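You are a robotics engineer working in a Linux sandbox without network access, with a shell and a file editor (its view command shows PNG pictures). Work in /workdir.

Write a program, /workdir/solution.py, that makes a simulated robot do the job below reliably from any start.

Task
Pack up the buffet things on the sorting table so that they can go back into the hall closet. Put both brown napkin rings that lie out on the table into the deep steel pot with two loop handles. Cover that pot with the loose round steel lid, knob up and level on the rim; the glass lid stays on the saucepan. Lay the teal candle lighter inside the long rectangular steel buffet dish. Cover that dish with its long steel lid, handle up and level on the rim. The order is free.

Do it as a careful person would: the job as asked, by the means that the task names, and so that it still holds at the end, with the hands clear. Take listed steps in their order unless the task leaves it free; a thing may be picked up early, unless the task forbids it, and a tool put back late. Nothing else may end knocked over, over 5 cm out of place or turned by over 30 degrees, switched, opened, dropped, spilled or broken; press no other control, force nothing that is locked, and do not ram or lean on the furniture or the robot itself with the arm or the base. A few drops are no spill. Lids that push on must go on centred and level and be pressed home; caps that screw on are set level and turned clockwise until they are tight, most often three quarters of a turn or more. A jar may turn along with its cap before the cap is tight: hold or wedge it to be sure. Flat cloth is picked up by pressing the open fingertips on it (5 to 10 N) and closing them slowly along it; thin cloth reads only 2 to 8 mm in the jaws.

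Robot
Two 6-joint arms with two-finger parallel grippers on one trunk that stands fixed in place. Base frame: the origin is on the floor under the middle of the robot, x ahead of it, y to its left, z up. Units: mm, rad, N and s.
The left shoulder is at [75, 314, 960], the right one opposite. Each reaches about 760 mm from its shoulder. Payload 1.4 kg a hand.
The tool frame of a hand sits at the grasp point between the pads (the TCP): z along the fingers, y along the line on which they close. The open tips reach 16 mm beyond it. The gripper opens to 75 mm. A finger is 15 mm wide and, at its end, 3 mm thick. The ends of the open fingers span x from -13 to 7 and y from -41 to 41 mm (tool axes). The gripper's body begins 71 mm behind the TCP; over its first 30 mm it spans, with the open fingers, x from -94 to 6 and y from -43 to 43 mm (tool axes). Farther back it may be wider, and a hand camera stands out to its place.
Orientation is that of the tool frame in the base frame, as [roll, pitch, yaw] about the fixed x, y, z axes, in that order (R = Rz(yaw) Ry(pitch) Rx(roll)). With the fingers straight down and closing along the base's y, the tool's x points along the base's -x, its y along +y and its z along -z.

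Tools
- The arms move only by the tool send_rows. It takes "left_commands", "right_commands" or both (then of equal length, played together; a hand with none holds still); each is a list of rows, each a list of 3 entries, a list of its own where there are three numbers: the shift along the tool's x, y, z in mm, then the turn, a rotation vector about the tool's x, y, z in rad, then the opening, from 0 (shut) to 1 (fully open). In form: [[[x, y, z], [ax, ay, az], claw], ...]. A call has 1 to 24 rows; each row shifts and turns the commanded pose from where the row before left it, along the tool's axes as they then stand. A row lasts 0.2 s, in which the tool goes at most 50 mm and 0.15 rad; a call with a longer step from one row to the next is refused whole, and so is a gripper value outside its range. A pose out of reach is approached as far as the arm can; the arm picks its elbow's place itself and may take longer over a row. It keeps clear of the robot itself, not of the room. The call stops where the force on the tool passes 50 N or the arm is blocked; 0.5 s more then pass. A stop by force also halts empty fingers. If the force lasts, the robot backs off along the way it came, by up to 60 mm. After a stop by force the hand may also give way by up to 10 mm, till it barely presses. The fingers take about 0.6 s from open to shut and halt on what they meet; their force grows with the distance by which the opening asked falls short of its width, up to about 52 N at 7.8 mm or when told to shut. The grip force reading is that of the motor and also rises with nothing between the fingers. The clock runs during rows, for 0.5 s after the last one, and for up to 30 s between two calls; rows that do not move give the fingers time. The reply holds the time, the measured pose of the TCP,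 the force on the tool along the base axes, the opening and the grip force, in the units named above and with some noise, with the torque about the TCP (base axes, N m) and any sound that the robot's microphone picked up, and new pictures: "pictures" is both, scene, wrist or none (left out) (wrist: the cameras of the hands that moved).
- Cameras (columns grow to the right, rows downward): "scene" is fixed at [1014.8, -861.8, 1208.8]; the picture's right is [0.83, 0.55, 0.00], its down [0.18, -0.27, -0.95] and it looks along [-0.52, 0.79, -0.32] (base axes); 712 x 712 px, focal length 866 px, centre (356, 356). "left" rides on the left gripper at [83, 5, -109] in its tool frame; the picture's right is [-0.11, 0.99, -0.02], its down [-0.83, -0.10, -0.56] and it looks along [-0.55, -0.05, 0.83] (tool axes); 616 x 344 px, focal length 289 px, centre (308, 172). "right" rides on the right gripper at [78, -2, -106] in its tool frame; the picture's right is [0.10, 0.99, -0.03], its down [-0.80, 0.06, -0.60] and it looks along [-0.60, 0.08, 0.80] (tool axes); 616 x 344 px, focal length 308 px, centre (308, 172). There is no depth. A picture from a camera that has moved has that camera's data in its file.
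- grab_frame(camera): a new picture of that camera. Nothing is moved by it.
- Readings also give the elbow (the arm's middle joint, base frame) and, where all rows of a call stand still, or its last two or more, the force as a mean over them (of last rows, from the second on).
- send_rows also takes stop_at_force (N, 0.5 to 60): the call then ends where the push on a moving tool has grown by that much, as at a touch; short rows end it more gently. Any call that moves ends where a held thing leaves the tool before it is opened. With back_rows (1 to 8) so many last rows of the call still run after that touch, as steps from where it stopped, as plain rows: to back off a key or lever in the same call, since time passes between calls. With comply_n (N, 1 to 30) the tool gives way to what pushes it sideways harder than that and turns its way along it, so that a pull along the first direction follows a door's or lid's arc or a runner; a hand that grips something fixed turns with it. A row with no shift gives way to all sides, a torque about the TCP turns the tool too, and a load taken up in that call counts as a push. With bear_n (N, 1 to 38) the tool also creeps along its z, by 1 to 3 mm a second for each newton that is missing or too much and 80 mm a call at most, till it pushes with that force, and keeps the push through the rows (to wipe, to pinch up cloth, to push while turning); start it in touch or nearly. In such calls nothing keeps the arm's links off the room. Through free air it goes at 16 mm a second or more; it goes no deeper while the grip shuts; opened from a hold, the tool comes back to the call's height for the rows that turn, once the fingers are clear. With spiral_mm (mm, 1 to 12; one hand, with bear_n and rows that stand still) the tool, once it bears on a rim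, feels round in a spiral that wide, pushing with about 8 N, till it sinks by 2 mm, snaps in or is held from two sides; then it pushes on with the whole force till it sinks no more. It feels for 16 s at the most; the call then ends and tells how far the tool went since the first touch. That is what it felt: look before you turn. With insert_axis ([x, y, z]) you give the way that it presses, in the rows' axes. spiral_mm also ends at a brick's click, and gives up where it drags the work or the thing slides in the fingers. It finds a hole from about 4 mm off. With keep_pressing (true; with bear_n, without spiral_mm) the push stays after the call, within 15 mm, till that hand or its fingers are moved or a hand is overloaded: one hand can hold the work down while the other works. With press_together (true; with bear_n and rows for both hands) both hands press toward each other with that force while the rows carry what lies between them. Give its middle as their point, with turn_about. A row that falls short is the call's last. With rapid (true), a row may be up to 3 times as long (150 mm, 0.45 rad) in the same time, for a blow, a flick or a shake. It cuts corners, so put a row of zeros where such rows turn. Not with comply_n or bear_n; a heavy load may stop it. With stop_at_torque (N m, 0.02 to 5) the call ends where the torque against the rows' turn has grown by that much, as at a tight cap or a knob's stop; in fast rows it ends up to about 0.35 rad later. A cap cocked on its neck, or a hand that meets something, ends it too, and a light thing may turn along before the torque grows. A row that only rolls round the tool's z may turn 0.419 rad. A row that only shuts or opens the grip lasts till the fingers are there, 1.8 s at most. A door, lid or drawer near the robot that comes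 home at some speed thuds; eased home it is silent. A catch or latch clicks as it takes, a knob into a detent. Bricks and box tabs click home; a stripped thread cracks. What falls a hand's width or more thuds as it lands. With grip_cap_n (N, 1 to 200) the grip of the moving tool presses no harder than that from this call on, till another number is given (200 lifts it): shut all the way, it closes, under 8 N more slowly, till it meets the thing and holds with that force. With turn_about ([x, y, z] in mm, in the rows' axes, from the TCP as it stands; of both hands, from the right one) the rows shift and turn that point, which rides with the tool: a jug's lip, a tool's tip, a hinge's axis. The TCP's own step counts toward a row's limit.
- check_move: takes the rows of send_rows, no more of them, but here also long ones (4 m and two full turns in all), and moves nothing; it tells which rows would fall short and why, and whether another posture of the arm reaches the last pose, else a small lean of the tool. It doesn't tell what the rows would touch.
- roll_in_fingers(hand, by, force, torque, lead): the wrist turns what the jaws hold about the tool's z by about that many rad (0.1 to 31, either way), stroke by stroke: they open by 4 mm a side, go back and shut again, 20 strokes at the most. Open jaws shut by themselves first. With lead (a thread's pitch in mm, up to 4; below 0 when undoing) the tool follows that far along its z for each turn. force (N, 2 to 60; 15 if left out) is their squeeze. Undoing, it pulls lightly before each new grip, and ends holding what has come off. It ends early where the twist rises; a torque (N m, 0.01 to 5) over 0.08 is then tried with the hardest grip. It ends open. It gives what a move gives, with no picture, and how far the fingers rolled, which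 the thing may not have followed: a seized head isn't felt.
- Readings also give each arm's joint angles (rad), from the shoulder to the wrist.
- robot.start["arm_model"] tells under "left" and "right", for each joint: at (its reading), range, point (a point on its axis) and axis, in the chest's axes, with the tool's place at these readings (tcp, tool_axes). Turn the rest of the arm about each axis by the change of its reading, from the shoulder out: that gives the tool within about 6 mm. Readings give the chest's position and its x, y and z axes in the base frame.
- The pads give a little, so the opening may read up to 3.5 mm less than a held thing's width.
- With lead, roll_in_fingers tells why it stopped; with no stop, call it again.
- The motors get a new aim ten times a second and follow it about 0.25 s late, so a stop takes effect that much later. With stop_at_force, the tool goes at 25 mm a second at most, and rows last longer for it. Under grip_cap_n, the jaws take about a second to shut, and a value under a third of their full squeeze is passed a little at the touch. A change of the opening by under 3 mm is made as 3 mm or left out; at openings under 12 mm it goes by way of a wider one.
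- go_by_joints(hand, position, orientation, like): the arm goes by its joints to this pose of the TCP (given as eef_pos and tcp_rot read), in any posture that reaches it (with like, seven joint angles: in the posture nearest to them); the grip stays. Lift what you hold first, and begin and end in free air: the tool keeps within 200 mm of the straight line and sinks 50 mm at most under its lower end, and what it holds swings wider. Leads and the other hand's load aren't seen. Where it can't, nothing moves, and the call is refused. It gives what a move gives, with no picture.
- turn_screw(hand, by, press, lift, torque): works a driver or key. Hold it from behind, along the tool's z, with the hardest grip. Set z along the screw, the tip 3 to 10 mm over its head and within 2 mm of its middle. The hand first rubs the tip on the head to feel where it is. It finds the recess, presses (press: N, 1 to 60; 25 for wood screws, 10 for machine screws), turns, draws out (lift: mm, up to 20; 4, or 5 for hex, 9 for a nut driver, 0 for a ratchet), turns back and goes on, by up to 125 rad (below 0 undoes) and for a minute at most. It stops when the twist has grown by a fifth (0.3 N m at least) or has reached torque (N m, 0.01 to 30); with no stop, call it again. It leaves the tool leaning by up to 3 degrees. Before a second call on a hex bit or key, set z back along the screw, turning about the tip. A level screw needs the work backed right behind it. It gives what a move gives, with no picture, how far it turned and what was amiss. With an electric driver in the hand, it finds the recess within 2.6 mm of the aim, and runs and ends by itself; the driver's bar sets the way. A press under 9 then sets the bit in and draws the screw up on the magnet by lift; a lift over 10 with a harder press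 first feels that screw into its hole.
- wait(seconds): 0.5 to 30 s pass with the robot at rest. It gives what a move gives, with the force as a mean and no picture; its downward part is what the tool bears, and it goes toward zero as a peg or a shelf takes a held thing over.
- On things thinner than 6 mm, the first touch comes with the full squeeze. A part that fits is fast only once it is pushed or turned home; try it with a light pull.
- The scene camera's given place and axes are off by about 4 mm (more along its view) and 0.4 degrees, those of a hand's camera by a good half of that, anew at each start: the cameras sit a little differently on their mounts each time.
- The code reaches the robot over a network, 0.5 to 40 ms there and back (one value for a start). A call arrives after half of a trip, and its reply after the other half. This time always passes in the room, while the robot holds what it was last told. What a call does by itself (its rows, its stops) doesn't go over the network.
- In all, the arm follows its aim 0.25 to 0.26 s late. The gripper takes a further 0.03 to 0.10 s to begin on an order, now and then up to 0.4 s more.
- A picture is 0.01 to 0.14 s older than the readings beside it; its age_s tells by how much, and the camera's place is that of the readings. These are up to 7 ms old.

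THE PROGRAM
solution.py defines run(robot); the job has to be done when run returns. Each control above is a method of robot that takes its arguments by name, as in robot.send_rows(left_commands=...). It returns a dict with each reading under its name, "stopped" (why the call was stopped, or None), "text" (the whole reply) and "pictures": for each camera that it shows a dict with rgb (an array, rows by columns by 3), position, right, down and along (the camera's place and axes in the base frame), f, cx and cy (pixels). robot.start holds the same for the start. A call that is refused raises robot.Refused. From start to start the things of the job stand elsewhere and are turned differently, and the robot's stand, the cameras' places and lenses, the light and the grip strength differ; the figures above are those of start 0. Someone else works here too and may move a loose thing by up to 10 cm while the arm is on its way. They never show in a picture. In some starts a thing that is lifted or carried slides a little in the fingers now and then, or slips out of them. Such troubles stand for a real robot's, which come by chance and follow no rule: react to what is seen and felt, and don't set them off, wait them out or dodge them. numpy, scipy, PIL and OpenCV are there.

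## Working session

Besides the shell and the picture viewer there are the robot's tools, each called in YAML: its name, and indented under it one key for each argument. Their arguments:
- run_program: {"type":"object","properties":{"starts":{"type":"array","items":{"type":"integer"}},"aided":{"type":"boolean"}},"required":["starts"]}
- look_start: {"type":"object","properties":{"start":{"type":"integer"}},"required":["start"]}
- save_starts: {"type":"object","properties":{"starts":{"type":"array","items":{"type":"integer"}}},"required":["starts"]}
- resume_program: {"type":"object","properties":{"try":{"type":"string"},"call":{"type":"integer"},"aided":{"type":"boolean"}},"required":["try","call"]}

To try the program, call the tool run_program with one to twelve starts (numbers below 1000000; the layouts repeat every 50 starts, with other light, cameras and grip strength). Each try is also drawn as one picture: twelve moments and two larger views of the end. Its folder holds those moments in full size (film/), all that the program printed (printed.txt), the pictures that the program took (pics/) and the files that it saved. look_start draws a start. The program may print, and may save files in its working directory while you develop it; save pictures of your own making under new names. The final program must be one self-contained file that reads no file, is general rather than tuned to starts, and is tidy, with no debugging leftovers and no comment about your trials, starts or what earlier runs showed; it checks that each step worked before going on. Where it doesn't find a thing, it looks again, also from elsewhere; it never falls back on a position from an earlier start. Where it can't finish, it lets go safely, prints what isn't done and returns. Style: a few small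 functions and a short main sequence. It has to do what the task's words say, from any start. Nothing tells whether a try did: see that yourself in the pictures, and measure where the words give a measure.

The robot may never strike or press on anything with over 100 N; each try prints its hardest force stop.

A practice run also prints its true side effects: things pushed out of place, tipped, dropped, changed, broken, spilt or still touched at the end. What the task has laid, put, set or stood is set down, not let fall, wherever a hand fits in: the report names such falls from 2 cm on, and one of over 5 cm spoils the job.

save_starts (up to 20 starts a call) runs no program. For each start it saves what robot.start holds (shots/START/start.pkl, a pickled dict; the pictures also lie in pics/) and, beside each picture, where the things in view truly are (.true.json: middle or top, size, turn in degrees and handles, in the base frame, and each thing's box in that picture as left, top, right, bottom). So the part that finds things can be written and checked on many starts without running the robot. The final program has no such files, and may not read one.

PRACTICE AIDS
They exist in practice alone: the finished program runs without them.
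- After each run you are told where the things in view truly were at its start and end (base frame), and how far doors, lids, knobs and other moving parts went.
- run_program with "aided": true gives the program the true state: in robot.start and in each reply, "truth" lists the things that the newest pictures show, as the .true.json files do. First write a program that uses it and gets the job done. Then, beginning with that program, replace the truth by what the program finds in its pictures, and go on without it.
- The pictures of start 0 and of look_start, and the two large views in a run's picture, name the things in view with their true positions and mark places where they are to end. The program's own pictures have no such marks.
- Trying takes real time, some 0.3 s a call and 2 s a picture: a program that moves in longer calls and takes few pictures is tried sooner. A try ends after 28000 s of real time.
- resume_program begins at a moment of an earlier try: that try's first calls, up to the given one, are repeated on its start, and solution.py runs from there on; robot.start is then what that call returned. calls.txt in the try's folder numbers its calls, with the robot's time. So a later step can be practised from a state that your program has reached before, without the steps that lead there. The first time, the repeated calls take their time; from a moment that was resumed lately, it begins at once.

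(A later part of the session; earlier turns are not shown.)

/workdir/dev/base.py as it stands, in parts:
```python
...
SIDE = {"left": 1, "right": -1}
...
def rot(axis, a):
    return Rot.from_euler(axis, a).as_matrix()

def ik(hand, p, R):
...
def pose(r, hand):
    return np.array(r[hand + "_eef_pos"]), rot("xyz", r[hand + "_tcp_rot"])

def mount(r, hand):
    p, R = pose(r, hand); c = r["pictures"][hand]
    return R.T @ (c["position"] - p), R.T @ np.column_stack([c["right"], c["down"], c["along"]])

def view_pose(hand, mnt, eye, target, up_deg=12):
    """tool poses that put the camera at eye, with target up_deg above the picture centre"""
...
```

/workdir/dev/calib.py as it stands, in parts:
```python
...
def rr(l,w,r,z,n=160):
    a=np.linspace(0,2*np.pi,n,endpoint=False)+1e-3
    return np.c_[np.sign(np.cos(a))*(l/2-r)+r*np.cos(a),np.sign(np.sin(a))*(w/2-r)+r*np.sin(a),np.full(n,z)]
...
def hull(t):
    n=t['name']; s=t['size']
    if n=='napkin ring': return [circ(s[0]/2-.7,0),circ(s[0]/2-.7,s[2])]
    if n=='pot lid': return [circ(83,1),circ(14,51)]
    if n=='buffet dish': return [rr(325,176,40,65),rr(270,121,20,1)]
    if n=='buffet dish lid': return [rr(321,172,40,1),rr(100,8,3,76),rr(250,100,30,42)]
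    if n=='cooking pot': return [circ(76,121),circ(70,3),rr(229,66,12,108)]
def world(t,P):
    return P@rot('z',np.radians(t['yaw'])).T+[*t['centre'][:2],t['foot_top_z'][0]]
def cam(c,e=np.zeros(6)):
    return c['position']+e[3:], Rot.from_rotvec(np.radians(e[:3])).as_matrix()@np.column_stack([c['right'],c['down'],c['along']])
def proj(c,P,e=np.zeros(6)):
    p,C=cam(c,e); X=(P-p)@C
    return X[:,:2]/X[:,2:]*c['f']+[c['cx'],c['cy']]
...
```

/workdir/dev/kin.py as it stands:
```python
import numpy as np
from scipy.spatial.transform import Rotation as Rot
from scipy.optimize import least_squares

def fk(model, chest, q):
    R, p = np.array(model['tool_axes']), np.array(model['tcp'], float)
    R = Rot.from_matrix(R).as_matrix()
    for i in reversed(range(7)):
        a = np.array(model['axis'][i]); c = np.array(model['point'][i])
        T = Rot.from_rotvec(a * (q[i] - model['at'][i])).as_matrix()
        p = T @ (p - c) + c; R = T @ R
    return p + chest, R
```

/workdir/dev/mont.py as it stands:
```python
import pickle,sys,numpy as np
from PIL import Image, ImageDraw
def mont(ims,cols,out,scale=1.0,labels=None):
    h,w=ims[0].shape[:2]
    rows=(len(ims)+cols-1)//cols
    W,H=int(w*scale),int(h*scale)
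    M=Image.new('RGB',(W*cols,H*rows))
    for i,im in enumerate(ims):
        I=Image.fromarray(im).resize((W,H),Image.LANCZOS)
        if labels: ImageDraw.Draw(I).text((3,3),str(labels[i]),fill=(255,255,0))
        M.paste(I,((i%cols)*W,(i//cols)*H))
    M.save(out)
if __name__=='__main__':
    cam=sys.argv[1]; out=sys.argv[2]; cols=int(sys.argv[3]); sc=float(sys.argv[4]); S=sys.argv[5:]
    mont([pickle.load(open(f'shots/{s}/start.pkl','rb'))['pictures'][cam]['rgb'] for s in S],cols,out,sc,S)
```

View /workdir/dev/m1.png

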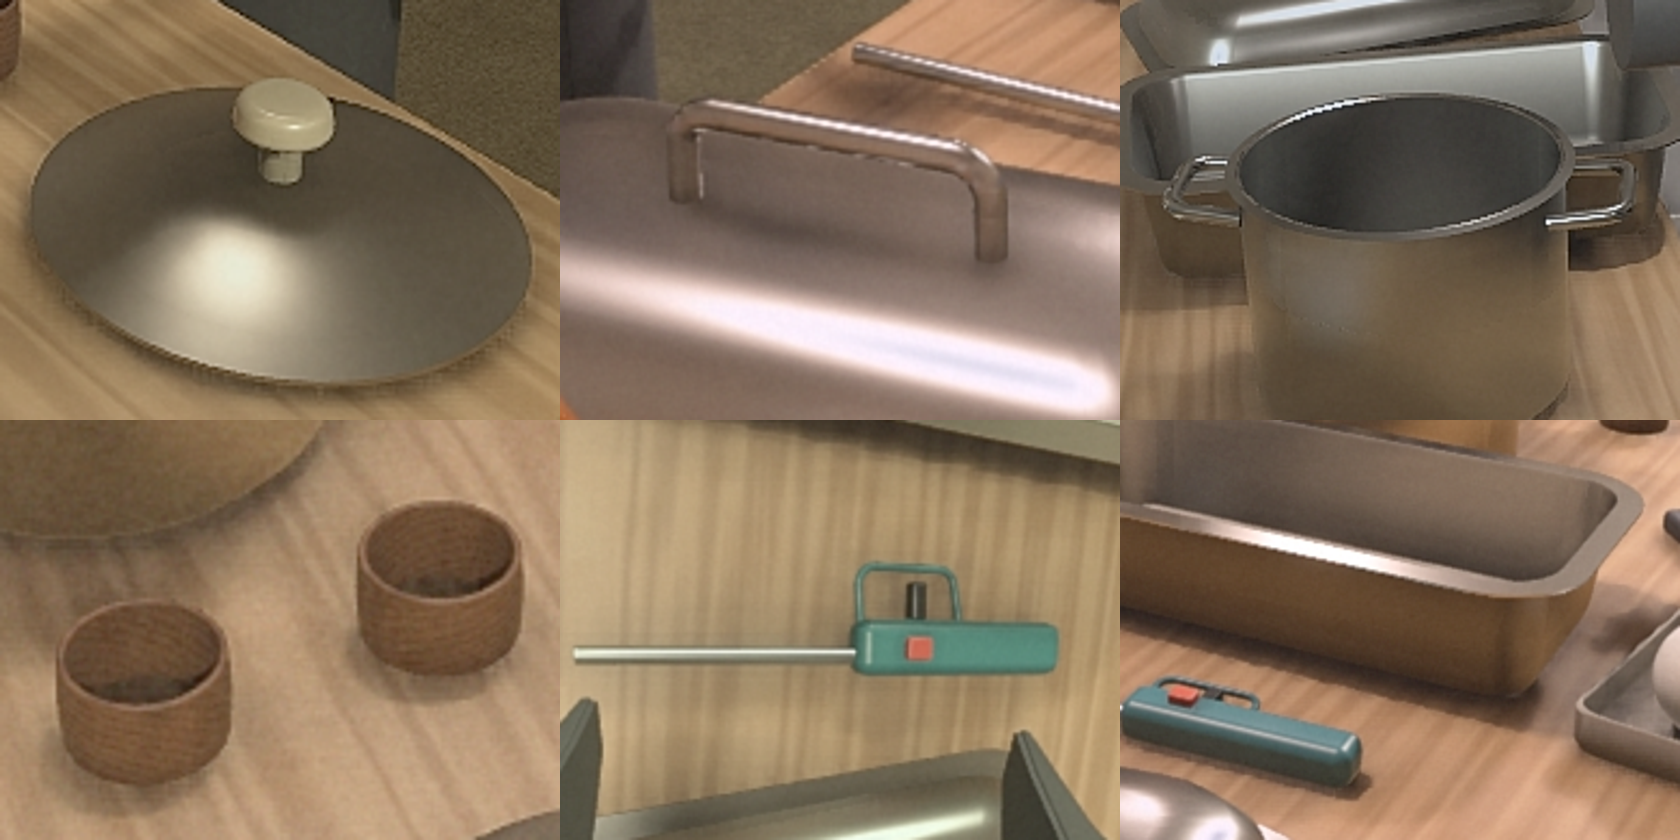

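```bash
cd /workdir; cat > dev/efit.py <<'E'
from calib import *
from scipy.ndimage import map_coordinates
D=dict(lidR=83,lidZ=3,knobR=16,knobZ=45,rimR=76,rimZ=121,rimr=70,rimz=121,
  dA=122,dB=48,dR=40,dZ=65,dr=27,fA=120,fB=46,fR=12,fZ=3,lA=120,lB=46,lR=40,lZ=1,lr=28,barZ=71.5,barR=5,postX=50,
  bX=-65,bY=14,bA=46,bB=8,brR=4,potR=72,hX=110,hZ=108,hY=30)
def loop(a,b,r,z,rho=0,n=10,at=(0,0),m=(14,5)):
    P=[];T=[]
    for k,(sx,sy) in enumerate(((1,1),(-1,1),(-1,-1),(1,-1))):
        t=(k+(np.arange(n)+.5)/n)*np.pi/2
        P.append(np.c_[sx*a+r*np.cos(t),sy*b+r*np.sin(t)]);T.append(np.c_[-np.sin(t),np.cos(t)])
    if a:
        for s in(1,-1):
            t=np.linspace(-1,1,m[0]);P.append(np.c_[t*a,t*0+s*(b+r)]);T.append(np.c_[t*0-s,t*0])
            t=np.linspace(-1,1,m[1]);P.append(np.c_[t*0+s*(a+r),t*b]);T.append(np.c_[t*0,t*0+s])
    P=np.vstack(P)+at;T=np.vstack(T);o=np.ones(len(P))
    return np.c_[P,o*z,T,o*0,o*rho]
def tube(p,q,rho,n=10):
    p,q=np.array(p,float),np.array(q,float);P=np.linspace(p,q,n);T=np.tile((q-p)/np.linalg.norm(q-p),(n,1))
    return np.vstack([np.c_[P,T,np.full(n,rho)],np.c_[P,-T,np.full(n,rho)]])
def model(t,D):
    n=t['name'];s=t['size'];g=type('G',(),D)
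    if n=='napkin ring': return np.vstack([loop(0,0,s[0]/2-2.5,s[2]-2,2,n=4),tube((0,0,6),(0,0,s[2]-6),s[0]/2-.2,3)])
    if n=='pot lid': return np.vstack([loop(0,0,g.lidR,g.lidZ,n=14),loop(0,0,g.knobR-6,g.knobZ,6,n=4)])
    if n=='cooking pot': return np.vstack([loop(0,0,g.rimR,g.rimZ,n=12),loop(0,0,g.rimr,g.rimz,n=12),tube((0,0,20),(0,0,90),g.potR,6)]+[tube((s*g.hX,-15,g.hZ),(s*g.hX,15,g.hZ),4,3) for s in(1,-1)]+[tube((s*80,k*g.hY,g.hZ),(s*98,k*g.hY,g.hZ),4,2) for s in(1,-1) for k in (1,-1)])
    if n=='buffet dish': return np.vstack([loop(g.dA,g.dB,g.dR,g.dZ,n=6),loop(g.dA,g.dB,g.dr,g.dZ,n=6),loop(g.fA,g.fB,g.fR,g.fZ,n=3)])
    if n=='buffet dish lid': return np.vstack([loop(g.lA,g.lB,g.lR,g.lZ,n=6),loop(g.lA,g.lB,g.lr,g.lZ,n=3,m=(7,3)),tube((-38,0,g.barZ),(38,0,g.barZ),g.barR)]+[tube((s*g.postX,0,48),(s*g.postX,0,60),g.barR,3) for s in (1,-1)])
    if n=='candle lighter': return np.vstack([loop(g.bA-4,g.bB-4,0,10,9,n=2,at=(g.bX,g.bY),m=(10,2)),tube((-5,g.bY,10),(110,g.bY,10),g.brR)])
def solid(t):
    if t['name']=='candle lighter': return [rr(100,24,3,z)+[-65,14,0] for z in (0,20)]
    if t['name']=='cooking pot': return hull(t)[:2]
    return hull(t)
def feat(c):
    L=np.log(cv2.GaussianBlur(c['rgb'].astype(np.float32),(0,0),.7)+12)
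    return np.dstack([L.mean(2),2*(L[...,0]-L[...,2]),2*(L[...,0]-L[...,1])])
def pts(c,t,E,e):
    P=world(t,E[:,:3]);T=E[:,3:6]@rot('z',np.radians(t['yaw'])).T
    v=P-cam(c,e)[0];N=np.cross(v,T);N/=np.linalg.norm(N,axis=1)[:,None]
    P=P+N*E[:,6:];u=proj(c,P,e);d=proj(c,P+T,e)-u;d/=np.linalg.norm(d,axis=1)[:,None]
    return u,np.c_[-d[:,1],d[:,0]],v@cam(c,e)[1][:,2]
def prof(F,u,n,s):
    q=u[:,None]+n[:,None]*s[None,:,None]-.5
    return cv2.remap(F,q[...,0].astype('f4'),q[...,1].astype('f4'),cv2.INTER_LINEAR,borderMode=cv2.BORDER_REPLICATE)
def visible(c,things,k,u,dep,e):
    H,W=c['rgb'].shape[:2];m=c['mask'].copy();p=cam(c,e)[0]
    for j,t in enumerate(things):
        if j!=k and np.linalg.norm(p[:2]-t['centre'][:2])<np.linalg.norm(p[:2]-things[k]['centre'][:2]) and t['size'][2]>40:
            P=world(t,np.vstack(solid(t)))
            if ((P-p)@c['along']).min()>20: cv2.fillConvexPoly(m,cv2.convexHull(proj(c,P,e).astype('i4')),1)
    ok=(u[:,0]>4)&(u[:,0]<W-4)&(u[:,1]>4)&(u[:,1]<H-4)&(dep>50)
    ok[ok]=m[u[ok,1].astype(int),u[ok,0].astype(int)]==0
    return ok
def match(c,things,e,rng,D):
    out=[]
    for k,t in enumerate(things):
        E=model(t,D);u,n,dep=pts(c,t,E,e);ok=visible(c,things,k,u,dep,e)
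        if ok.sum()<8: continue
        i=np.where(ok)[0];s=np.arange(-rng-1,rng+1.01,.25);p=prof(c['F'],u[i],n[i],s)
        g=np.linalg.norm(p[:,6:]-p[:,:-6],axis=2);s=s[3:-3]
        pk=np.zeros_like(g,bool);pk[:,1:-1]=(g[:,1:-1]>=g[:,2:])&(g[:,1:-1]>g[:,:-2])
        sc=pk*g/(g+.2)*np.exp(-.5*(s/rng*1.3)**2);b=sc.argmax(1);good=sc.max(1)>.12
        out.append((k,i[good],(u[i]+n[i]*s[b,None])[good],n[i][good]))
    return out
def resid(c,things,e,M,Es):
    return np.concatenate([((pts(c,things[k],Es[k][i],e)[0]-q)*n).sum(1) for k,i,q,n in M]+[np.zeros(0)])
def camfit(c,things,D,wide=True):
    c['F']=feat(c);Es=[model(t,D) for t in things];e=np.zeros(6);C=cam(c)[1]
    gx=cv2.Sobel(c['F'],-1,1,0)/8;gy=cv2.Sobel(c['F'],-1,0,1)/8;H,W=gx.shape[:2]
    maps=[]
    for a in np.arange(12)*np.pi/12:
        g=((gx*np.cos(a)+gy*np.sin(a))**2).sum(2);t=(gx**2+gy**2).sum(2)
        maps.append(cv2.GaussianBlur(cv2.dilate(((g/(t+.003))**3*(1-c['mask'])).astype('f4'),np.ones((3,3))),(0,0),1.5))
    maps=np.array(maps)
    U=[];N=[]
    for k,t in enumerate(things):
        u,n,dep=pts(c,t,Es[k],e);ok=visible(c,things,k,u,dep,e);U.append(u[ok]);N.append(n[ok])
    U=np.vstack(U);N=np.vstack(N);B=np.round(np.arctan2(N[:,1],N[:,0])/np.pi*12).astype(int)%12
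    ray=np.c_[(U-[c['cx'],c['cy']])/c['f'],np.ones(len(U))]
    k=1 if wide else .25
    G=np.array(np.meshgrid(np.arange(-7,7.1,.4),np.arange(-5,5.1,.4),np.arange(-4,4.1,1))).reshape(3,-1).T*k
    X=np.einsum('nij,mi->nmj',Rot.from_rotvec(np.radians(G)).as_matrix(),ray);q=X[...,:2]/X[...,2:]*c['f']+[c['cx'],c['cy']]
    sc=maps[B,np.clip(q[...,1].astype(int),0,H-1),np.clip(q[...,0].astype(int),0,W-1)].mean(1)
    best=None
    for j in np.argsort(-sc)[[0,3,10,25]]:
        e=np.r_[C@G[j],0,0,0]
        for rng in(8,6,4,3,2,2):
            M=match(c,things,e,rng,D)
            s=least_squares(lambda e:np.r_[resid(c,things,e,M,Es),e[3:]/15],e,loss='cauchy',f_scale=rng/4);e=s.x
        q=(abs(s.fun)<.6).sum()
        if best is None or q>best[0]: best=(q,e,s.fun)
    return best[1],best[2]
def load(run):
    L=pickle.load(open(run+'/log.pkl','rb'));V=[]
    things=[t for t in L[0]['truth'] if 'centre' in t and 'size' in t and model(t,D) is not None]
    for h in SIDE:
        R=[(i,r) for i,r in enumerate(L) if r['tag']=='view '+h]
        A=np.array([r['pictures'][h]['rgb'] for i,r in R]).astype(float)
        mask=cv2.dilate(cv2.morphologyEx(((A[...,0]-A[...,2]).max(0)<28).astype('u1'),cv2.MORPH_OPEN,np.ones((3,3))),np.ones((9,9)))
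        for i,r in R: r['pictures'][h]['mask']=mask;V.append((i,h,r,r['pictures'][h],things))
    return V
if __name__=='__main__':
  ALL=[]
  for run in sys.argv[1:]:
    for i,h,r,c,things in load(run):
        e,f=camfit(c,things,D);p,R=pose(r,h)
        dp=Rot.from_rotvec(np.radians(e[:3])).as_matrix()@(p-c['position'])+c['position']+e[3:]-p
        print(i,h[0],'rot',e[:3],'cam',e[3:],'tcp',dp,len(f),np.median(abs(f)).round(2),np.array(r[h+'_joint angles'])[[0,4,5,6]])
        ALL.append((h,r,c,things,e))
  import json,os
  for s in range(20):
    f=f'shots/{s}/pics/000_scene.true.json'
    if not os.path.exists(f): continue
    things=[t for t in json.load(open(f))['things'] if 'centre' in t and 'size' in t and model(t,D) is not None]
    c=pickle.load(open(f'shots/{s}/start.pkl','rb'))['pictures']['scene'];c['mask']=np.zeros(c['rgb'].shape[:2],'u1')
    e,f=camfit(c,things,D,False);print('scene',s,e,len(f),np.median(abs(f)).round(2));ALL.append(('scene',None,c,things,e))
  pickle.dump(ALL,open('dev/all.pkl','wb'))
E
time python3 dev/efit.py runs/002_start0 runs/002_start1
```

```text
13 l rot [ 3.2  3.3 -3.8] cam [ 6.7  0.7 -0.5] tcp [ 2.6 -2.9 -7.2] 361 0.48 [-0.1  1.4  1.5  0.1]
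14 l rot [ 2.9  3.3 -4.6] cam [ 3.9  5.  -0.4] tcp [-0.7  0.3 -6.7] 316 0.46 [-0.   1.4  1.5  0.1]
15 l rot [ 3.7  2.  -3.5] cam [  7.9 -32.  -14.5] tcp [  5.4 -24.7 -12.9] 134 0.45 [-0.4  1.5  1.1  1.8]
16 l rot [ 2.2  0.2 -5. ] cam [-8.4  4.5 -7.4] tcp [-11.3  10.   -8.5] 201 0.51 [ 0.3  1.5  2.  -1.9]
17 l rot [ 1.   6.7 -4.8] cam [23.5  6.   4.3] tcp [ 7.3  3.9 -1.8] 119 0.29 [-0.1  1.3  2.  -1.2]
18 l rot [ 1.9  5.5 -5.1] cam [1.4 6.6 4.3] tcp [-3.  -0.8 -5.3] 141 0.28 [-0.3  1.   1.8 -0.2]
19 l rot [ 0.1  0.9 -4.1] cam [-4.  -4.1 -0.8] tcp [-3.5 -7.4 -1.6] 113 0.55 [-0.3  1.4  1.1  1.2]
20 l rot [ 3.   3.4 -5.1] cam [ 2.3  8.7 -1.4] tcp [-2.1  2.3 -8.2] 240 0.34 [-0.   1.1  1.5  0.1]
21 l rot [ 1.7  1.5 -4.8] cam [-2.7  2.  -9.3] tcp [ -4.3  -0.1 -10.5] 174 0.39 [-0.   1.4  1.1  1.1]
22 l rot [ 3.8  1.5 -4.6] cam [ 2.2 11.2 -7.3] tcp [ -1.6   5.9 -12.2] 336 0.52 [0.1 0.9 1.3 0.3]
23 r rot [ 2.  -2.3 -1.9] cam [-8.4  7.8  0.1] tcp [-5.4  6.5  4.9] 348 0.62 [ 0.3  1.5  1.9 -0.1]
24 r rot [ 1.5 -2.4 -1.7] cam [-5.3  1.5 -1.4] tcp [-2.2  0.7  2.8] 298 0.55 [-0.   1.4  1.6  0.1]
25 r rot [ 0.9 -3.7 -1.8] cam [-21.1   8.2  -1.1] tcp [-12.4   8.9   1.9] 239 0.52 [ 0.4  1.4  2.1 -1.6]
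26 r rot [ 0.6 -5.  -1.7] cam [-26.6   5.4  -2.8] tcp [-14.9   6.4  -1.6] 201 0.41 [ 0.3  1.4  2.  -1.9]
27 r rot [ 2.1 -3.2 -1.9] cam [-12.1  -4.4  -7.7] tcp [-5.1 -2.2 -3.7] 144 0.38 [ 0.1  1.3  2.1 -1.1]
28 r rot [ 2.1 -2.  -1.7] cam [-5.  -3.6  3.5] tcp [-3.4 -4.6  6.6] 179 0.46 [-0.1  1.1  1.7 -0. ]
29 r rot [-2.4 -2.9 -2. ] cam [ 0.1 19.5 -2.1] tcp [ 5.2 12.9  1.2] 146 0.42 [-0.2  1.4  1.1  1.3]
30 r rot [ 1.6 -2.5 -2.5] cam [-10.6   6.7  -2. ] tcp [-7.3  3.9  2.8] 203 0.53 [0.1 1.2 1.5 0.2]
31 r rot [ 2.  -2.4 -2.1] cam [-10.3  -6.3   3.7] tcp [-5.5 -3.5  5.2] 160 0.49 [0.1 1.2 1.  1.6]
32 r rot [ 0.8  0.5 -2.2] cam [4.5 8.1 8.9] tcp [4.8 5.2 8.3] 250 0.53 [0.3 1.1 1.3 0.4]
13 l rot [ 0.2  2.6 -0.6] cam [ 0.6 -0.7 -6.4] tcp [ -3.3  -1.4 -11.2] 200 0.48 [-0.4  1.5  1.2  0.2]
14 l rot [ 1.4  2.4 -0.8] cam [ 0.9  4.4 -1.1] tcp [-2.9  5.4 -5.2] 201 0.32 [0.  1.4 1.6 0. ]
15 l rot [-1.5  4.1  0.3] cam [15.5  3.8 -2.8] tcp [ 6.   0.5 -5.2] 132 0.43 [-0.4  1.4  1.   1.7]
16 l rot [1.8 1.3 0.1] cam [ 3.8 -2.1 -0. ] tcp [ 0.9  2.  -0.5] 142 0.4 [ 0.3  1.4  2.1 -1.8]
17 l rot [-0.5  2.3 -1. ] cam [ 8.5 10.   2.5] tcp [3.4 8.  0.4] 117 0.35 [ 0.   1.4  2.  -0.8]
18 l rot [ 0.6  2.8 -1.1] cam [ 1.9  2.9 -1.1] tcp [-2.   2.  -5.8] 117 0.26 [-0.1  1.1  1.8 -0.2]
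19 l rot [-0.3  2.8 -1.7] cam [ 0.9  1.5 -1.6] tcp [-4.8 -0.6 -4.3] 96 0.29 [-0.3  1.4  1.1  0.8]
20 l rot [ 1.5  2.3 -0.8] cam [ 0.4  4.1 -2.7] tcp [-3.2  4.9 -7. ] 170 0.31 [0.  1.1 1.6 0. ]
21 l rot [ 1.8  2.7 -0.6] cam [ 4.6 -1.7 -6.1] tcp [-1.1  1.6 -8.9] 119 0.44 [0.1 1.3 1.  1. ]
22 l rot [ 2.5  2.2 -0.5] cam [ 1.6  4.3 -2.9] tcp [-1.7  6.8 -8.5] 247 0.47 [0.2 1.  1.3 0.2]
23 r rot [2.4 4.2 0.6] cam [10.2 -7.8 13.3] tcp [ 4.8 -3.6  5. ] 360 0.58 [-0.   1.5  1.5  0.1]
24 r rot [ 2.4  2.7 -0.4] cam [ 2.1 -5.6  5.4] tcp [-1.7 -3.   0.5] 302 0.55 [-0.   1.4  1.5  0.1]
25 r rot [8.4 3.5 0.7] cam [ 20.  -55.4   6.8] tcp [ 12.1 -35.6   1.2] 170 0.48 [-0.5  1.4  1.1  1.8]
26 r rot [ 2.2  1.2 -0.4] cam [-1.6 -0.6 -2.2] tcp [-4.7  4.4 -3.6] 156 0.65 [-0.3  1.4  1.1  1.9]
27 r rot [ 2.3  3.  -0.5] cam [ 8.1 -5.1 -4.3] tcp [ 1.8 -0.7 -6.3] 113 0.34 [ 0.   1.4  2.  -0.8]
28 r rot [3.6 5.7 1.6] cam [ 15.3 -12.3  18.7] tcp [ 8.2 -4.5  6.3] 191 0.57 [-0.2  1.   1.7 -0.1]
29 r rot [-1.7 -1.4 -1.6] cam [-19.1  18.3 -11.1] tcp [-16.9  12.9  -8.6] 105 0.36 [-0.2  1.4  1.1  1.2]
30 r rot [ 2.7  2.2 -1.4] cam [-3.1 -3.  -2.2] tcp [-5.4 -2.4 -5.7] 182 0.38 [0.1 1.1 1.4 0.2]
31 r rot [ 0.4  1.5 -0.5] cam [-3.  -6.1  6.3] tcp [-6.2 -5.7  4.5] 134 0.39 [0.1 1.3 1.1 1.3]
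32 r rot [ 0.2  2.1 -1.7] cam [-4.9  2.8  1.5] tcp [-6.3 -0.2 -2.5] 245 0.6 [0.3 1.  1.3 0.4]
scene 0 [-0.2 -0.6 -0.1  8.7 -1.3 11.7] 490 0.67
scene 1 [-0.3 -0.3 -0.1  2.8 -2.2  8.2] 532 0.51
scene 2 [ 0.2  0.3  0.2 -1.   3.2 -8.4] 459 0.5
scene 3 [ 0.1 -0.2 -0.2 -2.   9.2 -2.7] 457 0.48
scene 4 [ 0.2 -0.1  0.1  4.9  5.  -4.3] 382 0.5
scene 5 [-0.6 -0.2 -0.4 -2.  -0.3  3.4] 538 0.5
scene 7 [-0.2  0.1 -0.5  0.5  5.9 -2.7] 383 0.48
scene 9 [-0.2 -0.4 -0.   1.  -1.2  2.5] 517 0.48
scene 11 [ 0.4 -0.1 -0.2  0.8  1.1 -3.7] 421 0.42
scene 13 [-0.7  0.2  0.2  1.9  4.   0.5] 432 0.27
scene 14 [-0.2  0.2 -0.  -2.8 -0.2 -2.8] 472 0.44
scene 16 [-0.1 -0.2 -0.1  2.6  2.7 -0.1] 469 0.48
scene 17 [-0.2 -0.3  0.  -1.8 -1.8 -3.5] 416 0.46
scene 18 [-0.4 -0.  -0.2 -2.8 -1.7 -8.6] 405 0.45
scene 19 [-0.2 -0.2 -0.1 -0.4  2.3 -7.4] 397 0.54
real	1m4.550s
user	1m2.000s
sys	0m2.672s
```

```bash
cd /workdir; cat > dev/dims.py <<'E'
from efit import *
A=pickle.load(open('dev/all.pkl','rb'))
K=list(D);d=np.array([D[k] for k in K],float);d0=d.copy();es=[a[4] for a in A]
for it,rng in enumerate((5,5,4,4,3,3,3,2,2,2,2)):
    Hs=np.eye(len(K))/25;bs=(d-d0)/25;Dd=dict(zip(K,d));tot=[]
    Ds=[dict(zip(K,d+.05*v)) for v in np.eye(len(K))];cache={}
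    def mod(t,j):
        key=(t['name'],tuple(t['size']),j)
        if key not in cache: cache[key]=model(t,Dd if j<0 else Ds[j])
        return cache[key]
    keep=[]
    for n,(h,r,c,things,_) in enumerate(A):
        e=es[n];M=match(c,things,e,rng,Dd);Es=[mod(t,-1) for t in things];f=resid(c,things,e,M,Es)
        Je=np.array([(resid(c,things,e+.01*v,M,Es)-f)/.01 for v in np.eye(6)]).T
        Jd=np.array([(resid(c,things,e,M,[mod(t,j) for t in things])-f)/.05 for j in range(len(K))]).T
        w=1/(1+(f/(rng/4))**2);pr=4/np.array([.4]*3+[4]*3 if h=='scene' else [4]*3+[7]*3)**2
        Hi=np.linalg.inv(Je.T*w@Je+np.diag(pr));be=Je.T*w@f+pr*e;B=Jd.T*w@Je
        Hs+=Jd.T*w@Jd-B@Hi@B.T;bs+=Jd.T*w@f-B@Hi@be;keep.append((Hi,be,B));tot.append(f)
    st=-np.linalg.solve(Hs,bs);d+=st
    for n,(Hi,be,B) in enumerate(keep): es[n]=es[n]-Hi@(be+B.T@st)
    print(np.median(abs(np.concatenate(tot))))
Dd={k:round(float(v),1) for k,v in zip(K,d)};print(Dd)
pickle.dump((Dd,es),open('dev/dims.pkl','wb'))
E
time python3 dev/dims.py
cat > dev/ov2.py <<'E'
from efit import *
A=pickle.load(open('dev/all.pkl','rb'));Dd,es=pickle.load(open('dev/dims.pkl','rb'));ims=[]
for n,name,w in((48,'pot lid',190),(40,'buffet dish lid',440),(52,'cooking pot',240),(43,'napkin ring',160),(45,'candle lighter',200),(45,'buffet dish',280)):
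    h,r,c,things,_=A[n];t=[t for t in things if t['name']==name][0]
    u0=proj(c,np.array([t['centre']]),es[n])[0].round().astype(int)-[w//2,w*3//8];s=600/w
    im=cv2.warpAffine(c['rgb'],np.array([[s,0,(.5-u0[0])*s-.5],[0,s,(.5-u0[1])*s-.5]]),(600,450),flags=cv2.INTER_CUBIC)
    for u in pts(c,t,model(t,Dd),es[n])[0]: cv2.circle(im,tuple(np.int32(((u-u0)*s-.5)*16)),24,(0,255,0),-1,cv2.LINE_AA,4)
    ims.append(im)
mont(ims,3,'dev/m1.png')
E
python3 dev/ov2.py
```

```text
0.7500000000000011
0.7499999999999905
0.5000000000000174
0.5000000000000063
0.4999999999999963
0.49999999999999395
0.4999999999999929
0.4999999999999825
0.49999999999998046
0.49999999999997846
0.499999999999977
{'lidR': 83.0, 'lidZ': 4.9, 'knobR': 16.7, 'knobZ': 44.9, 'rimR': 75.5, 'rimZ': 121.6, 'rimr': 75.5, 'rimz': 121.6, 'dA': 117.8, 'dB': 43.5, 'dR': 44.9, 'dZ': 63.9, 'dr': 31.3, 'fA': 120.4, 'fB': 45.5, 'fR': 17.6, 'fZ': 2.4, 'lA': 116.9, 'lB': 42.5, 'lR': 45.7, 'lZ': 0.9, 'lr': 32.4, 'barZ': 69.4, 'barR': 4.2, 'postX': 50.2, 'bX': -63.6, 'bY': 13.3, 'bA': 46.3, 'bB': 7.1, 'brR': 1.2, 'potR': 75.7, 'hX': 108.3, 'hZ': 108.0, 'hY': 28.8}
real	0m17.803s
user	0m17.826s
sys	0m0.144s
```

View /workdir/dev/m1.png

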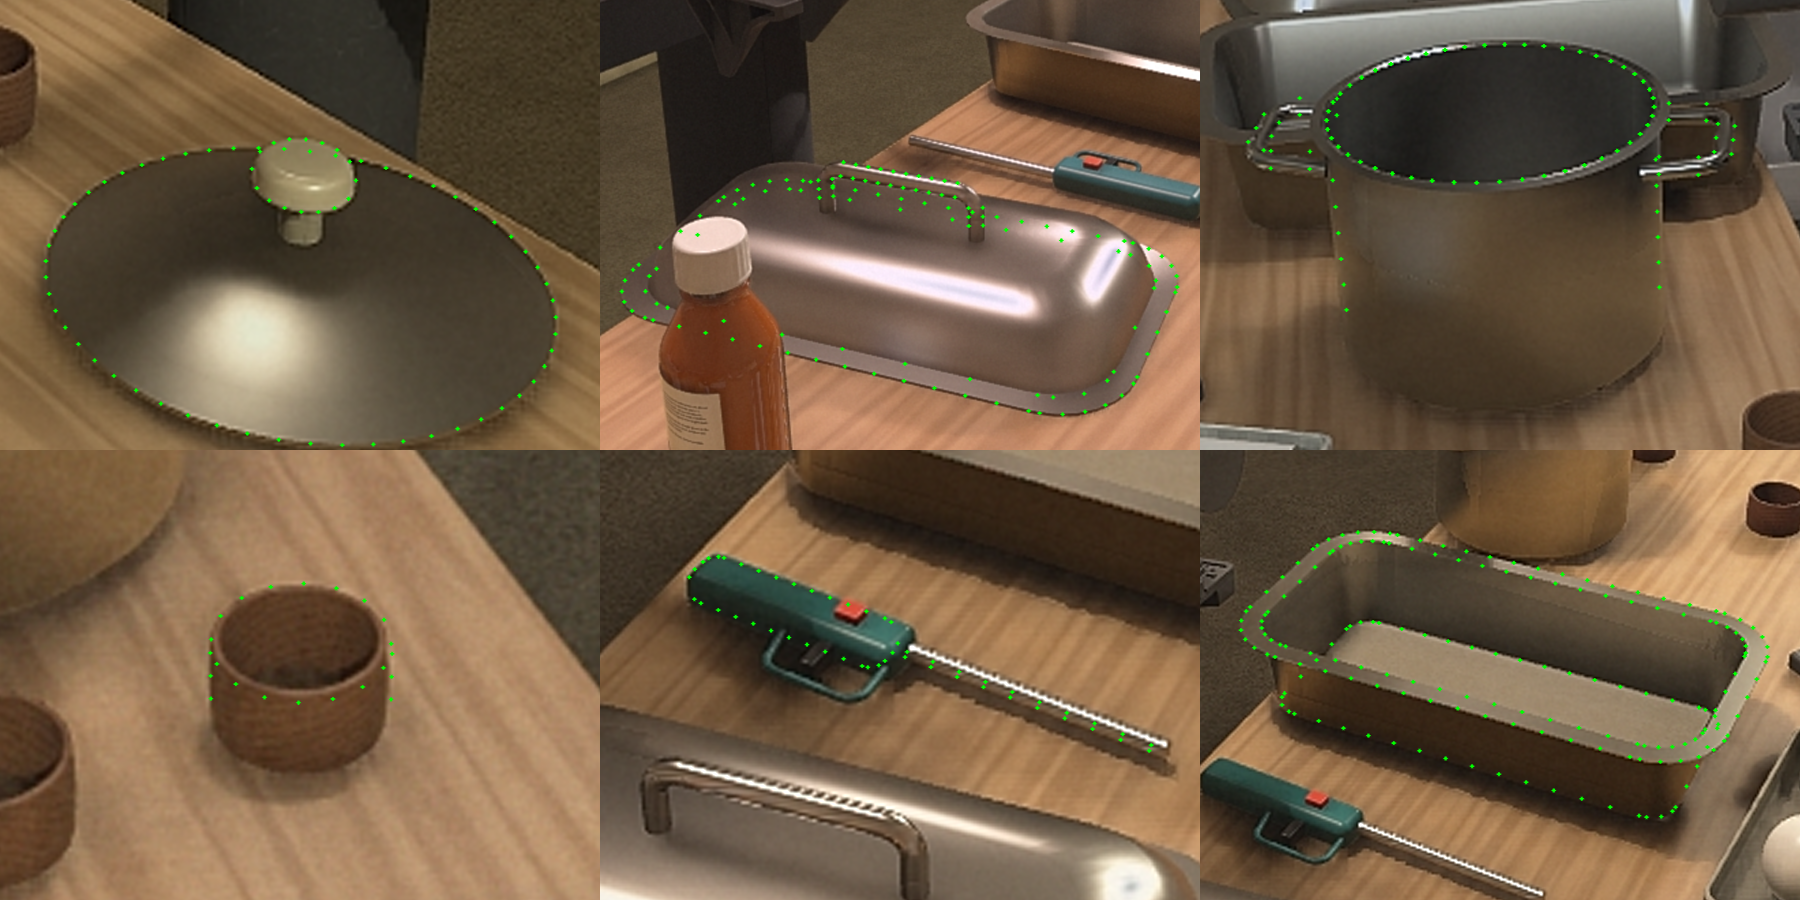

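```bash
cd /workdir; cat > dev/ex2.py <<'E'

LOG = []
def rec(tag, r):
    r = dict(r); r["tag"] = tag; LOG.append(r); return r

def run(robot):
    r = rec("start", robot.start)
    c = r["pictures"]["scene"]
    try:
        up = [[[5, 0, -20], [0, 0, 0], 1]] * 6
        robot.send_rows(left_commands=up, right_commands=up)
        for p in ([440, 500, 1020],):
          p = np.array(p, float)
          v = p + [0, 0, 60] - c["position"]; v /= np.linalg.norm(v)
          for k in (0, 1):
            opts = []
            for sg in (1, -1):
              for a in np.radians(np.arange(-90, 91, 5)):
                z = np.array([0, 0, -1.]); z -= v * (v @ z); z /= np.linalg.norm(z); z = Rot.from_rotvec(v * a).apply(z)
                R = np.column_stack([sg * v, np.cross(z, sg * v), z] if k == 0 else [np.cross(sg * v, z), sg * v, z])
                q = ik("left", p, R)
                if q is not None: opts.append((abs(a), R, q))
            if not opts: print("none", k); continue
            _, R, q = min(opts, key=lambda o: o[0])
            r = robot.go_by_joints(hand="left", position=list(p), orientation=list(Rot.from_matrix(R).as_euler("xyz")), like=list(q))
            for g in (0, 1):
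                rec("hand", robot.send_rows(left_commands=[[[0, 0, 0], [0, 0, 0], g]] * 3, pictures="both"))
    finally:
        pickle.dump(LOG, open("log.pkl", "wb"))
E
cat dev/base.py dev/ex2.py > solution.py
```

```text
(no output)
```

run_program:
  starts: [12]
  aided: true

```text
start 12: the program ran to its end; ended at 11 s after 7 calls; force stops 0; side effects: none; picture: runs/003_start12/film.png
truly, at the start (base frame, mm): 
truly, at the end (base frame, mm):
```

```bash
cd /workdir; cat > dev/hand.py <<'E'
from calib import *
import glob
L=pickle.load(open(sorted(glob.glob('runs/*start12'))[-1]+'/log.pkl','rb'));ims=[]
for n,r in enumerate(L[1:]):
    p,R=pose(r,'left');c=r['pictures']['scene'];v=R.T@(p-c['position']);k=int(abs(v[1])>abs(v[0]));print(v)
    a,z=np.meshgrid(np.arange(-120,120,1/3),np.arange(-170,40,1/3))
    P=np.stack([a,a*0,z] if k else [a*0-20,a,z],-1).reshape(-1,3)@R.T+p
    u=(proj(c,P)-.5).reshape(*a.shape,2).astype('f4');im=cv2.remap(c['rgb'],u[...,0],u[...,1],cv2.INTER_CUBIC);im=((im/255)**.6*255).astype('u1')
    o=im.copy()
    for g in range(-120,120,20): cv2.line(o,((g+120)*3,0),((g+120)*3,630),(0,255,0));cv2.putText(im,str(g),((g+120)*3,12),0,.4,(255,255,0))
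    for g in range(-160,40,20): cv2.line(o,(0,(g+170)*3),(720,(g+170)*3),(0,255,0));cv2.putText(im,str(g),(0,(g+170)*3),0,.4,(255,255,0))
    ims.append(cv2.addWeighted(im,.75,o,.25,0))
mont(ims,2,'dev/m1.png')
E
python3 dev/hand.py
```

```text
[556.2   2.5  51.7]
[556.4   2.3  51.7]
[   4.2 -555.2   49.9]
[   3.4 -555.1   50.1]
```

View /workdir/dev/m1.png

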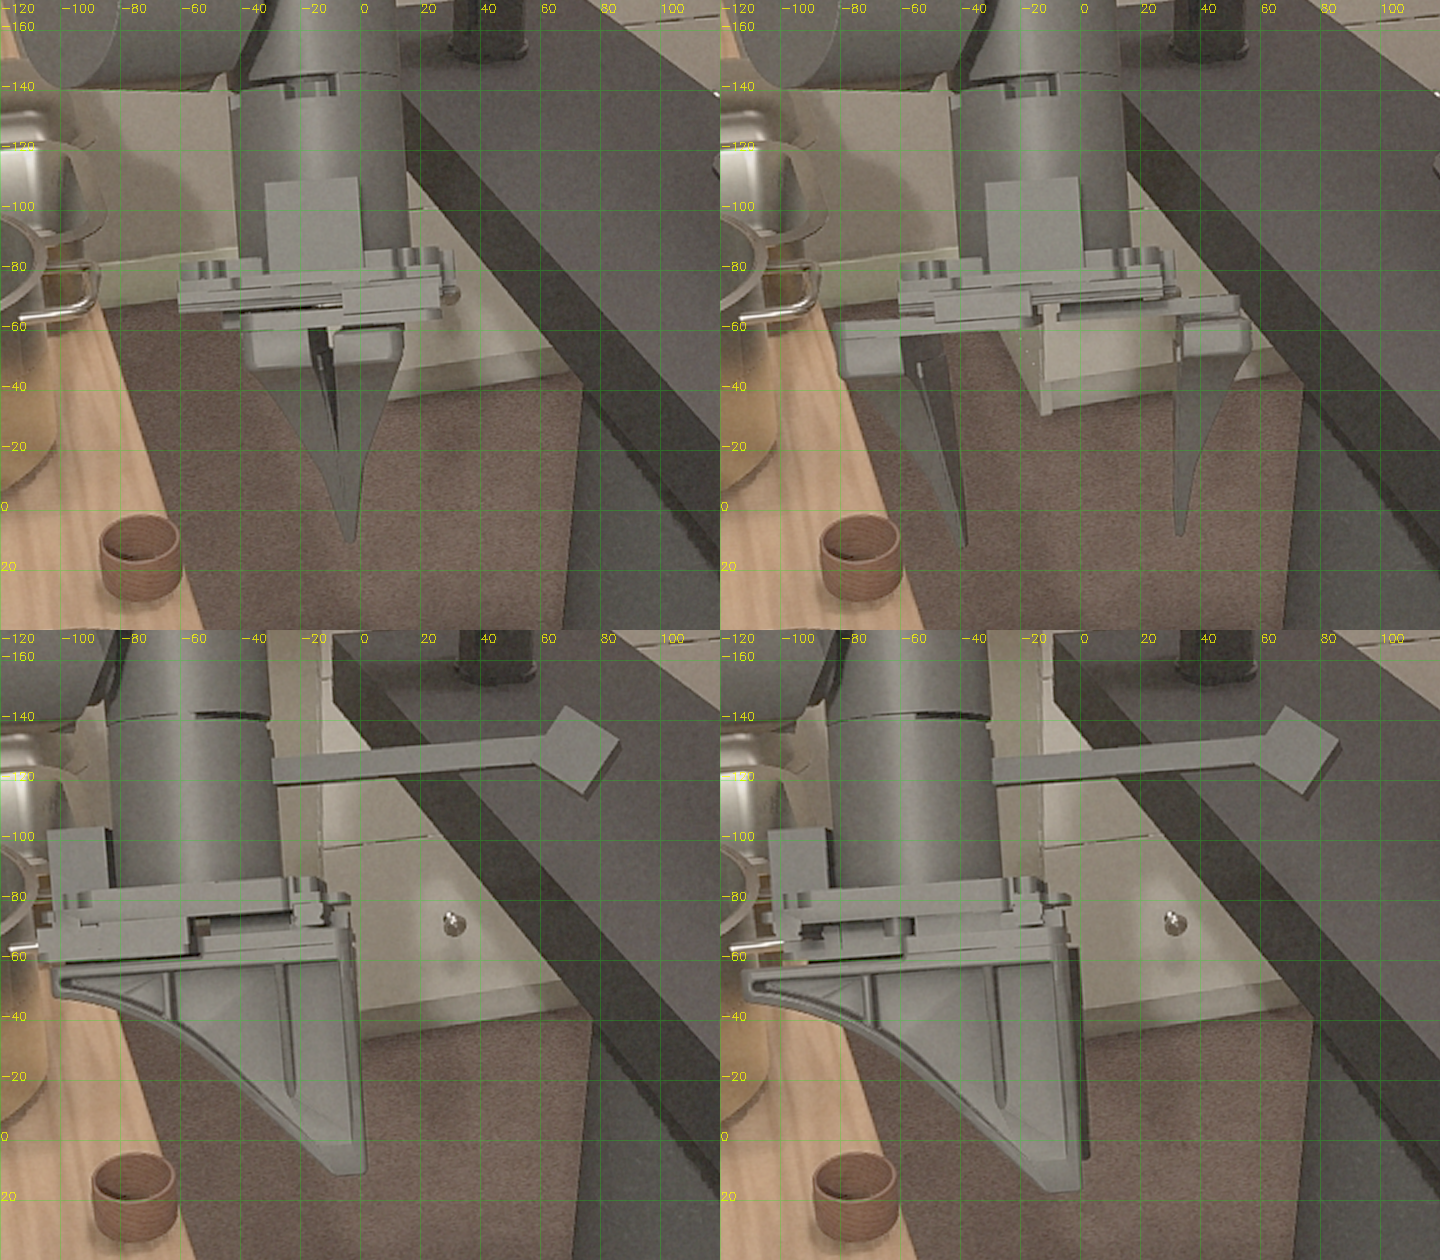

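```bash
cd /workdir; python3 - <<'E'
import re
s=open('dev/efit.py').read()
a=s.index('D=dict(');b=s.index('def loop')
s=s[:a]+"D={'lidR': 83.0, 'lidZ': 4.9, 'knobR': 16.5, 'knobZ': 44.9, 'rimR': 82, 'rimZ': 121., 'rimr': 75.5, 'rimz': 121.6, 'dA': 117.8, 'dB': 43.5, 'dR': 44.9, 'dZ': 63.9, 'dr': 31.3, 'fA': 120.4, 'fB': 45.5, 'fR': 17.6, 'fZ': 2.4, 'lA': 116.9, 'lB': 42.5, 'lR': 45.7, 'lZ': 0.9, 'lr': 32.4, 'barZ': 70, 'barR': 5, 'postX': 50.2, 'bX': -63.6, 'bY': 13.5, 'bA': 46.3, 'bB': 7.1, 'brR': 4,'brY':15,'brZ':10, 'potR': 75.7, 'hX': 108.3, 'hZ': 108.0, 'hY': 28.8}\n"+s[b:]
s=s.replace("tube((-5,g.bY,10),(110,g.bY,10),g.brR)","tube((-5,g.brY,g.brZ),(110,g.brY,g.brZ),4)")
open('dev/efit.py','w').write(s)
E
python3 dev/efit.py runs/002_start0 runs/002_start1 >/dev/null; sed -i 's/(5,5,4,4,3,3,3,2,2,2,2)/(3,3,3,2,2,2,2,2,2,2,2)/' dev/dims.py; python3 dev/dims.py | tail -1
cat > dev/errm.py <<'E'
from efit import *
from kin import fk
A=pickle.load(open('dev/all.pkl','rb'));Dd,es=pickle.load(open('dev/dims.pkl','rb'))
AM=pickle.load(open('shots/0/start.pkl','rb'))['arm_model']
for g in range(4):
    rows=[]
    for n in range(g*10,g*10+10):
        h,r,c,things,_=A[n];e=es[n];M=match(c,things,e,2,Dd);Es=[model(t,Dd) for t in things];f=resid(c,things,e,M,Es)
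        Je=np.array([(resid(c,things,e+.01*v,M,Es)-f)/.01 for v in np.eye(6)]).T
        C=np.linalg.inv(Je.T@Je/9)+np.diag([.2]*3+[1]*3)**2;W=np.linalg.cholesky(np.linalg.inv(C)).T
        q=np.array(r[h+'_joint angles']);p,R=pose(r,h);p0,R0=fk(AM[h],0,q);JJ=[]
        for j in(0,1,3,4,5,6):
            p1,R1=fk(AM[h],0,q+np.radians(.1)*np.eye(7)[j]);w=Rot.from_matrix(R1@R0.T).as_rotvec()*10
            JJ.append(np.r_[np.degrees(w),(p1-p0)*10+np.cross(w,c['position']-p)])
        def fr(R): return [np.r_[a,np.cross(np.radians(a),c['position']-p)] for a in R.T]+[np.r_[0,0,0,a] for a in R.T]
        rows.append((W,e,np.array(JJ).T,np.array(fr(R)).T,np.array(fr(np.eye(3))).T))
    for name,pr in (('joint',[3]*6+[.25]*3+[2.5]*3+[.01]*6),('tool',[.01]*6+[4]*3+[6]*3+[.01]*6),('base',[.01]*6+[.25]*3+[2.5]*3+[4]*3+[6]*3),('joint+tool',[1]*6+[3]*3+[4]*3+[.01]*6)):
        X=np.vstack([r[0]@np.hstack(r[2:]) for r in rows]);y=np.concatenate([r[0]@r[1] for r in rows])
        s=least_squares(lambda x:np.r_[X@x-y,x/pr],np.zeros(18),loss='soft_l1',f_scale=2)
        print(g,name,round(s.cost),s.x[np.array(pr)>.1])
E
python3 dev/errm.py
```

```text
{'lidR': 83.0, 'lidZ': 4.4, 'knobR': 16.7, 'knobZ': 44.4, 'rimR': 82.9, 'rimZ': 120.3, 'rimr': 75.5, 'rimz': 121.0, 'dA': 117.4, 'dB': 43.3, 'dR': 45.2, 'dZ': 63.3, 'dr': 31.6, 'fA': 119.7, 'fB': 44.8, 'fR': 18.9, 'fZ': 1.3, 'lA': 116.7, 'lB': 42.6, 'lR': 45.8, 'lZ': 0.4, 'lr': 32.5, 'barZ': 69.3, 'barR': 4.4, 'postX': 50.2, 'bX': -63.2, 'bY': 12.7, 'bA': 46.5, 'bB': 7.1, 'brR': 4.0, 'brY': 16.4, 'brZ': 8.1, 'potR': 78.1, 'hX': 108.1, 'hZ': 107.3, 'hY': 28.4}
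0 joint 70 [ 0.2  1.7 -1.5  2.3  0.4 -5.4 -1.1  0.3  0.   2.5 -2.1  2.2]
0 tool 184 [-1.7  2.1  5.5  4.1  1.2  5.6]
0 base 100 [-0.7  0.4  2.6  4.   0.9 -0.3  1.4  2.5 -2.7  0.1  0.8 -6.8]
0 joint+tool 65 [ 0.1  1.2 -0.7  1.8  0.3 -0.5 -1.3  0.5  5.   1.9  0.8  2.2]
1 joint 25 [-0.2 -1.4  2.1 -2.5 -0.7  2.  -0.2 -0.1  0.   2.6 -0.8 -4.3]
1 tool 113 [-0.8 -1.5  2.2  1.8  1.3 -4.6]
1 base 22 [ 0.1 -0.1  0.5  0.2  1.5 -2.5  1.7 -2.  -1.3 -1.7 -0.2  1.6]
1 joint+tool 27 [-0.2 -0.9  1.3 -2.1 -0.7  0.2 -0.3 -0.3  1.8  3.5  0.3 -4.4]
2 joint 42 [ 0.7  1.9 -1.4  2.1  1.5 -0.3 -0.1  0.  -0.   0.7  2.2  1.4]
2 tool 167 [-1.5  2.1  0.6  2.2  3.9  5.5]
2 base 61 [-0.2  0.1 -0.   3.   5.2 -2.5  1.4  2.5 -0.7  2.1 -2.7 -8. ]
2 joint+tool 45 [ 0.7  1.5 -0.9  1.8  1.4 -0.1 -0.2  0.2  0.2 -0.   2.2  1.4]
3 joint 35 [-1.1  1.2 -0.7  1.8 -2.1  0.1  0.1  0.3  0.  -1.1 -0.8 -3.6]
3 tool 144 [-0.7  2.6  1.4  1.4 -3.5 -1.8]
3 base 57 [-0.   0.5  0.1  2.1 -0.  -7.8  2.   2.3 -0.5  1.9 -1.6 -6.7]
3 joint+tool 36 [-0.9  0.8  0.   1.2 -2.  -0.   0.1  0.6  0.4 -1.8 -0.8 -4.8]
```

```bash
cd /workdir; cat > dev/ex3.py <<'E'

LOG = []
def rec(tag, r):
    r = dict(r); r["tag"] = tag; LOG.append(r); return r

def run(robot):
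    r = rec("start", robot.start)
    M = {h: mount(r, h) for h in SIDE}
    try:
        up = [[[5, 0, -20], [0, 0, 0], 1]] * 6
        robot.send_rows(left_commands=up, right_commands=up)
        for eye, tg in (((200, 300, 1150), (520, 300, 800)), ((290, 230, 1130), (580, 150, 800)), ((280, 370, 1130), (560, 430, 800))):
            for h, s in SIDE.items():
                _, p, R, q = view_pose(h, M[h], np.array(eye, float) * [1, s, 1], np.array(tg) * [1, s, 1], 8)[0]
                robot.go_by_joints(hand=h, position=list(p), orientation=list(Rot.from_matrix(R).as_euler("xyz")), like=list(q))
            z = [[[0, 0, 0], [0, 0, 0], 1]]
            rec("survey", robot.send_rows(left_commands=z, right_commands=z, pictures="both"))
    finally:
        pickle.dump(LOG, open("log.pkl", "wb"))
E
cat dev/base.py dev/ex3.py > solution.py; df -h /workdir | tail -1
```

```text
/dev/vda        252G  1.8G   80G   3% /
```

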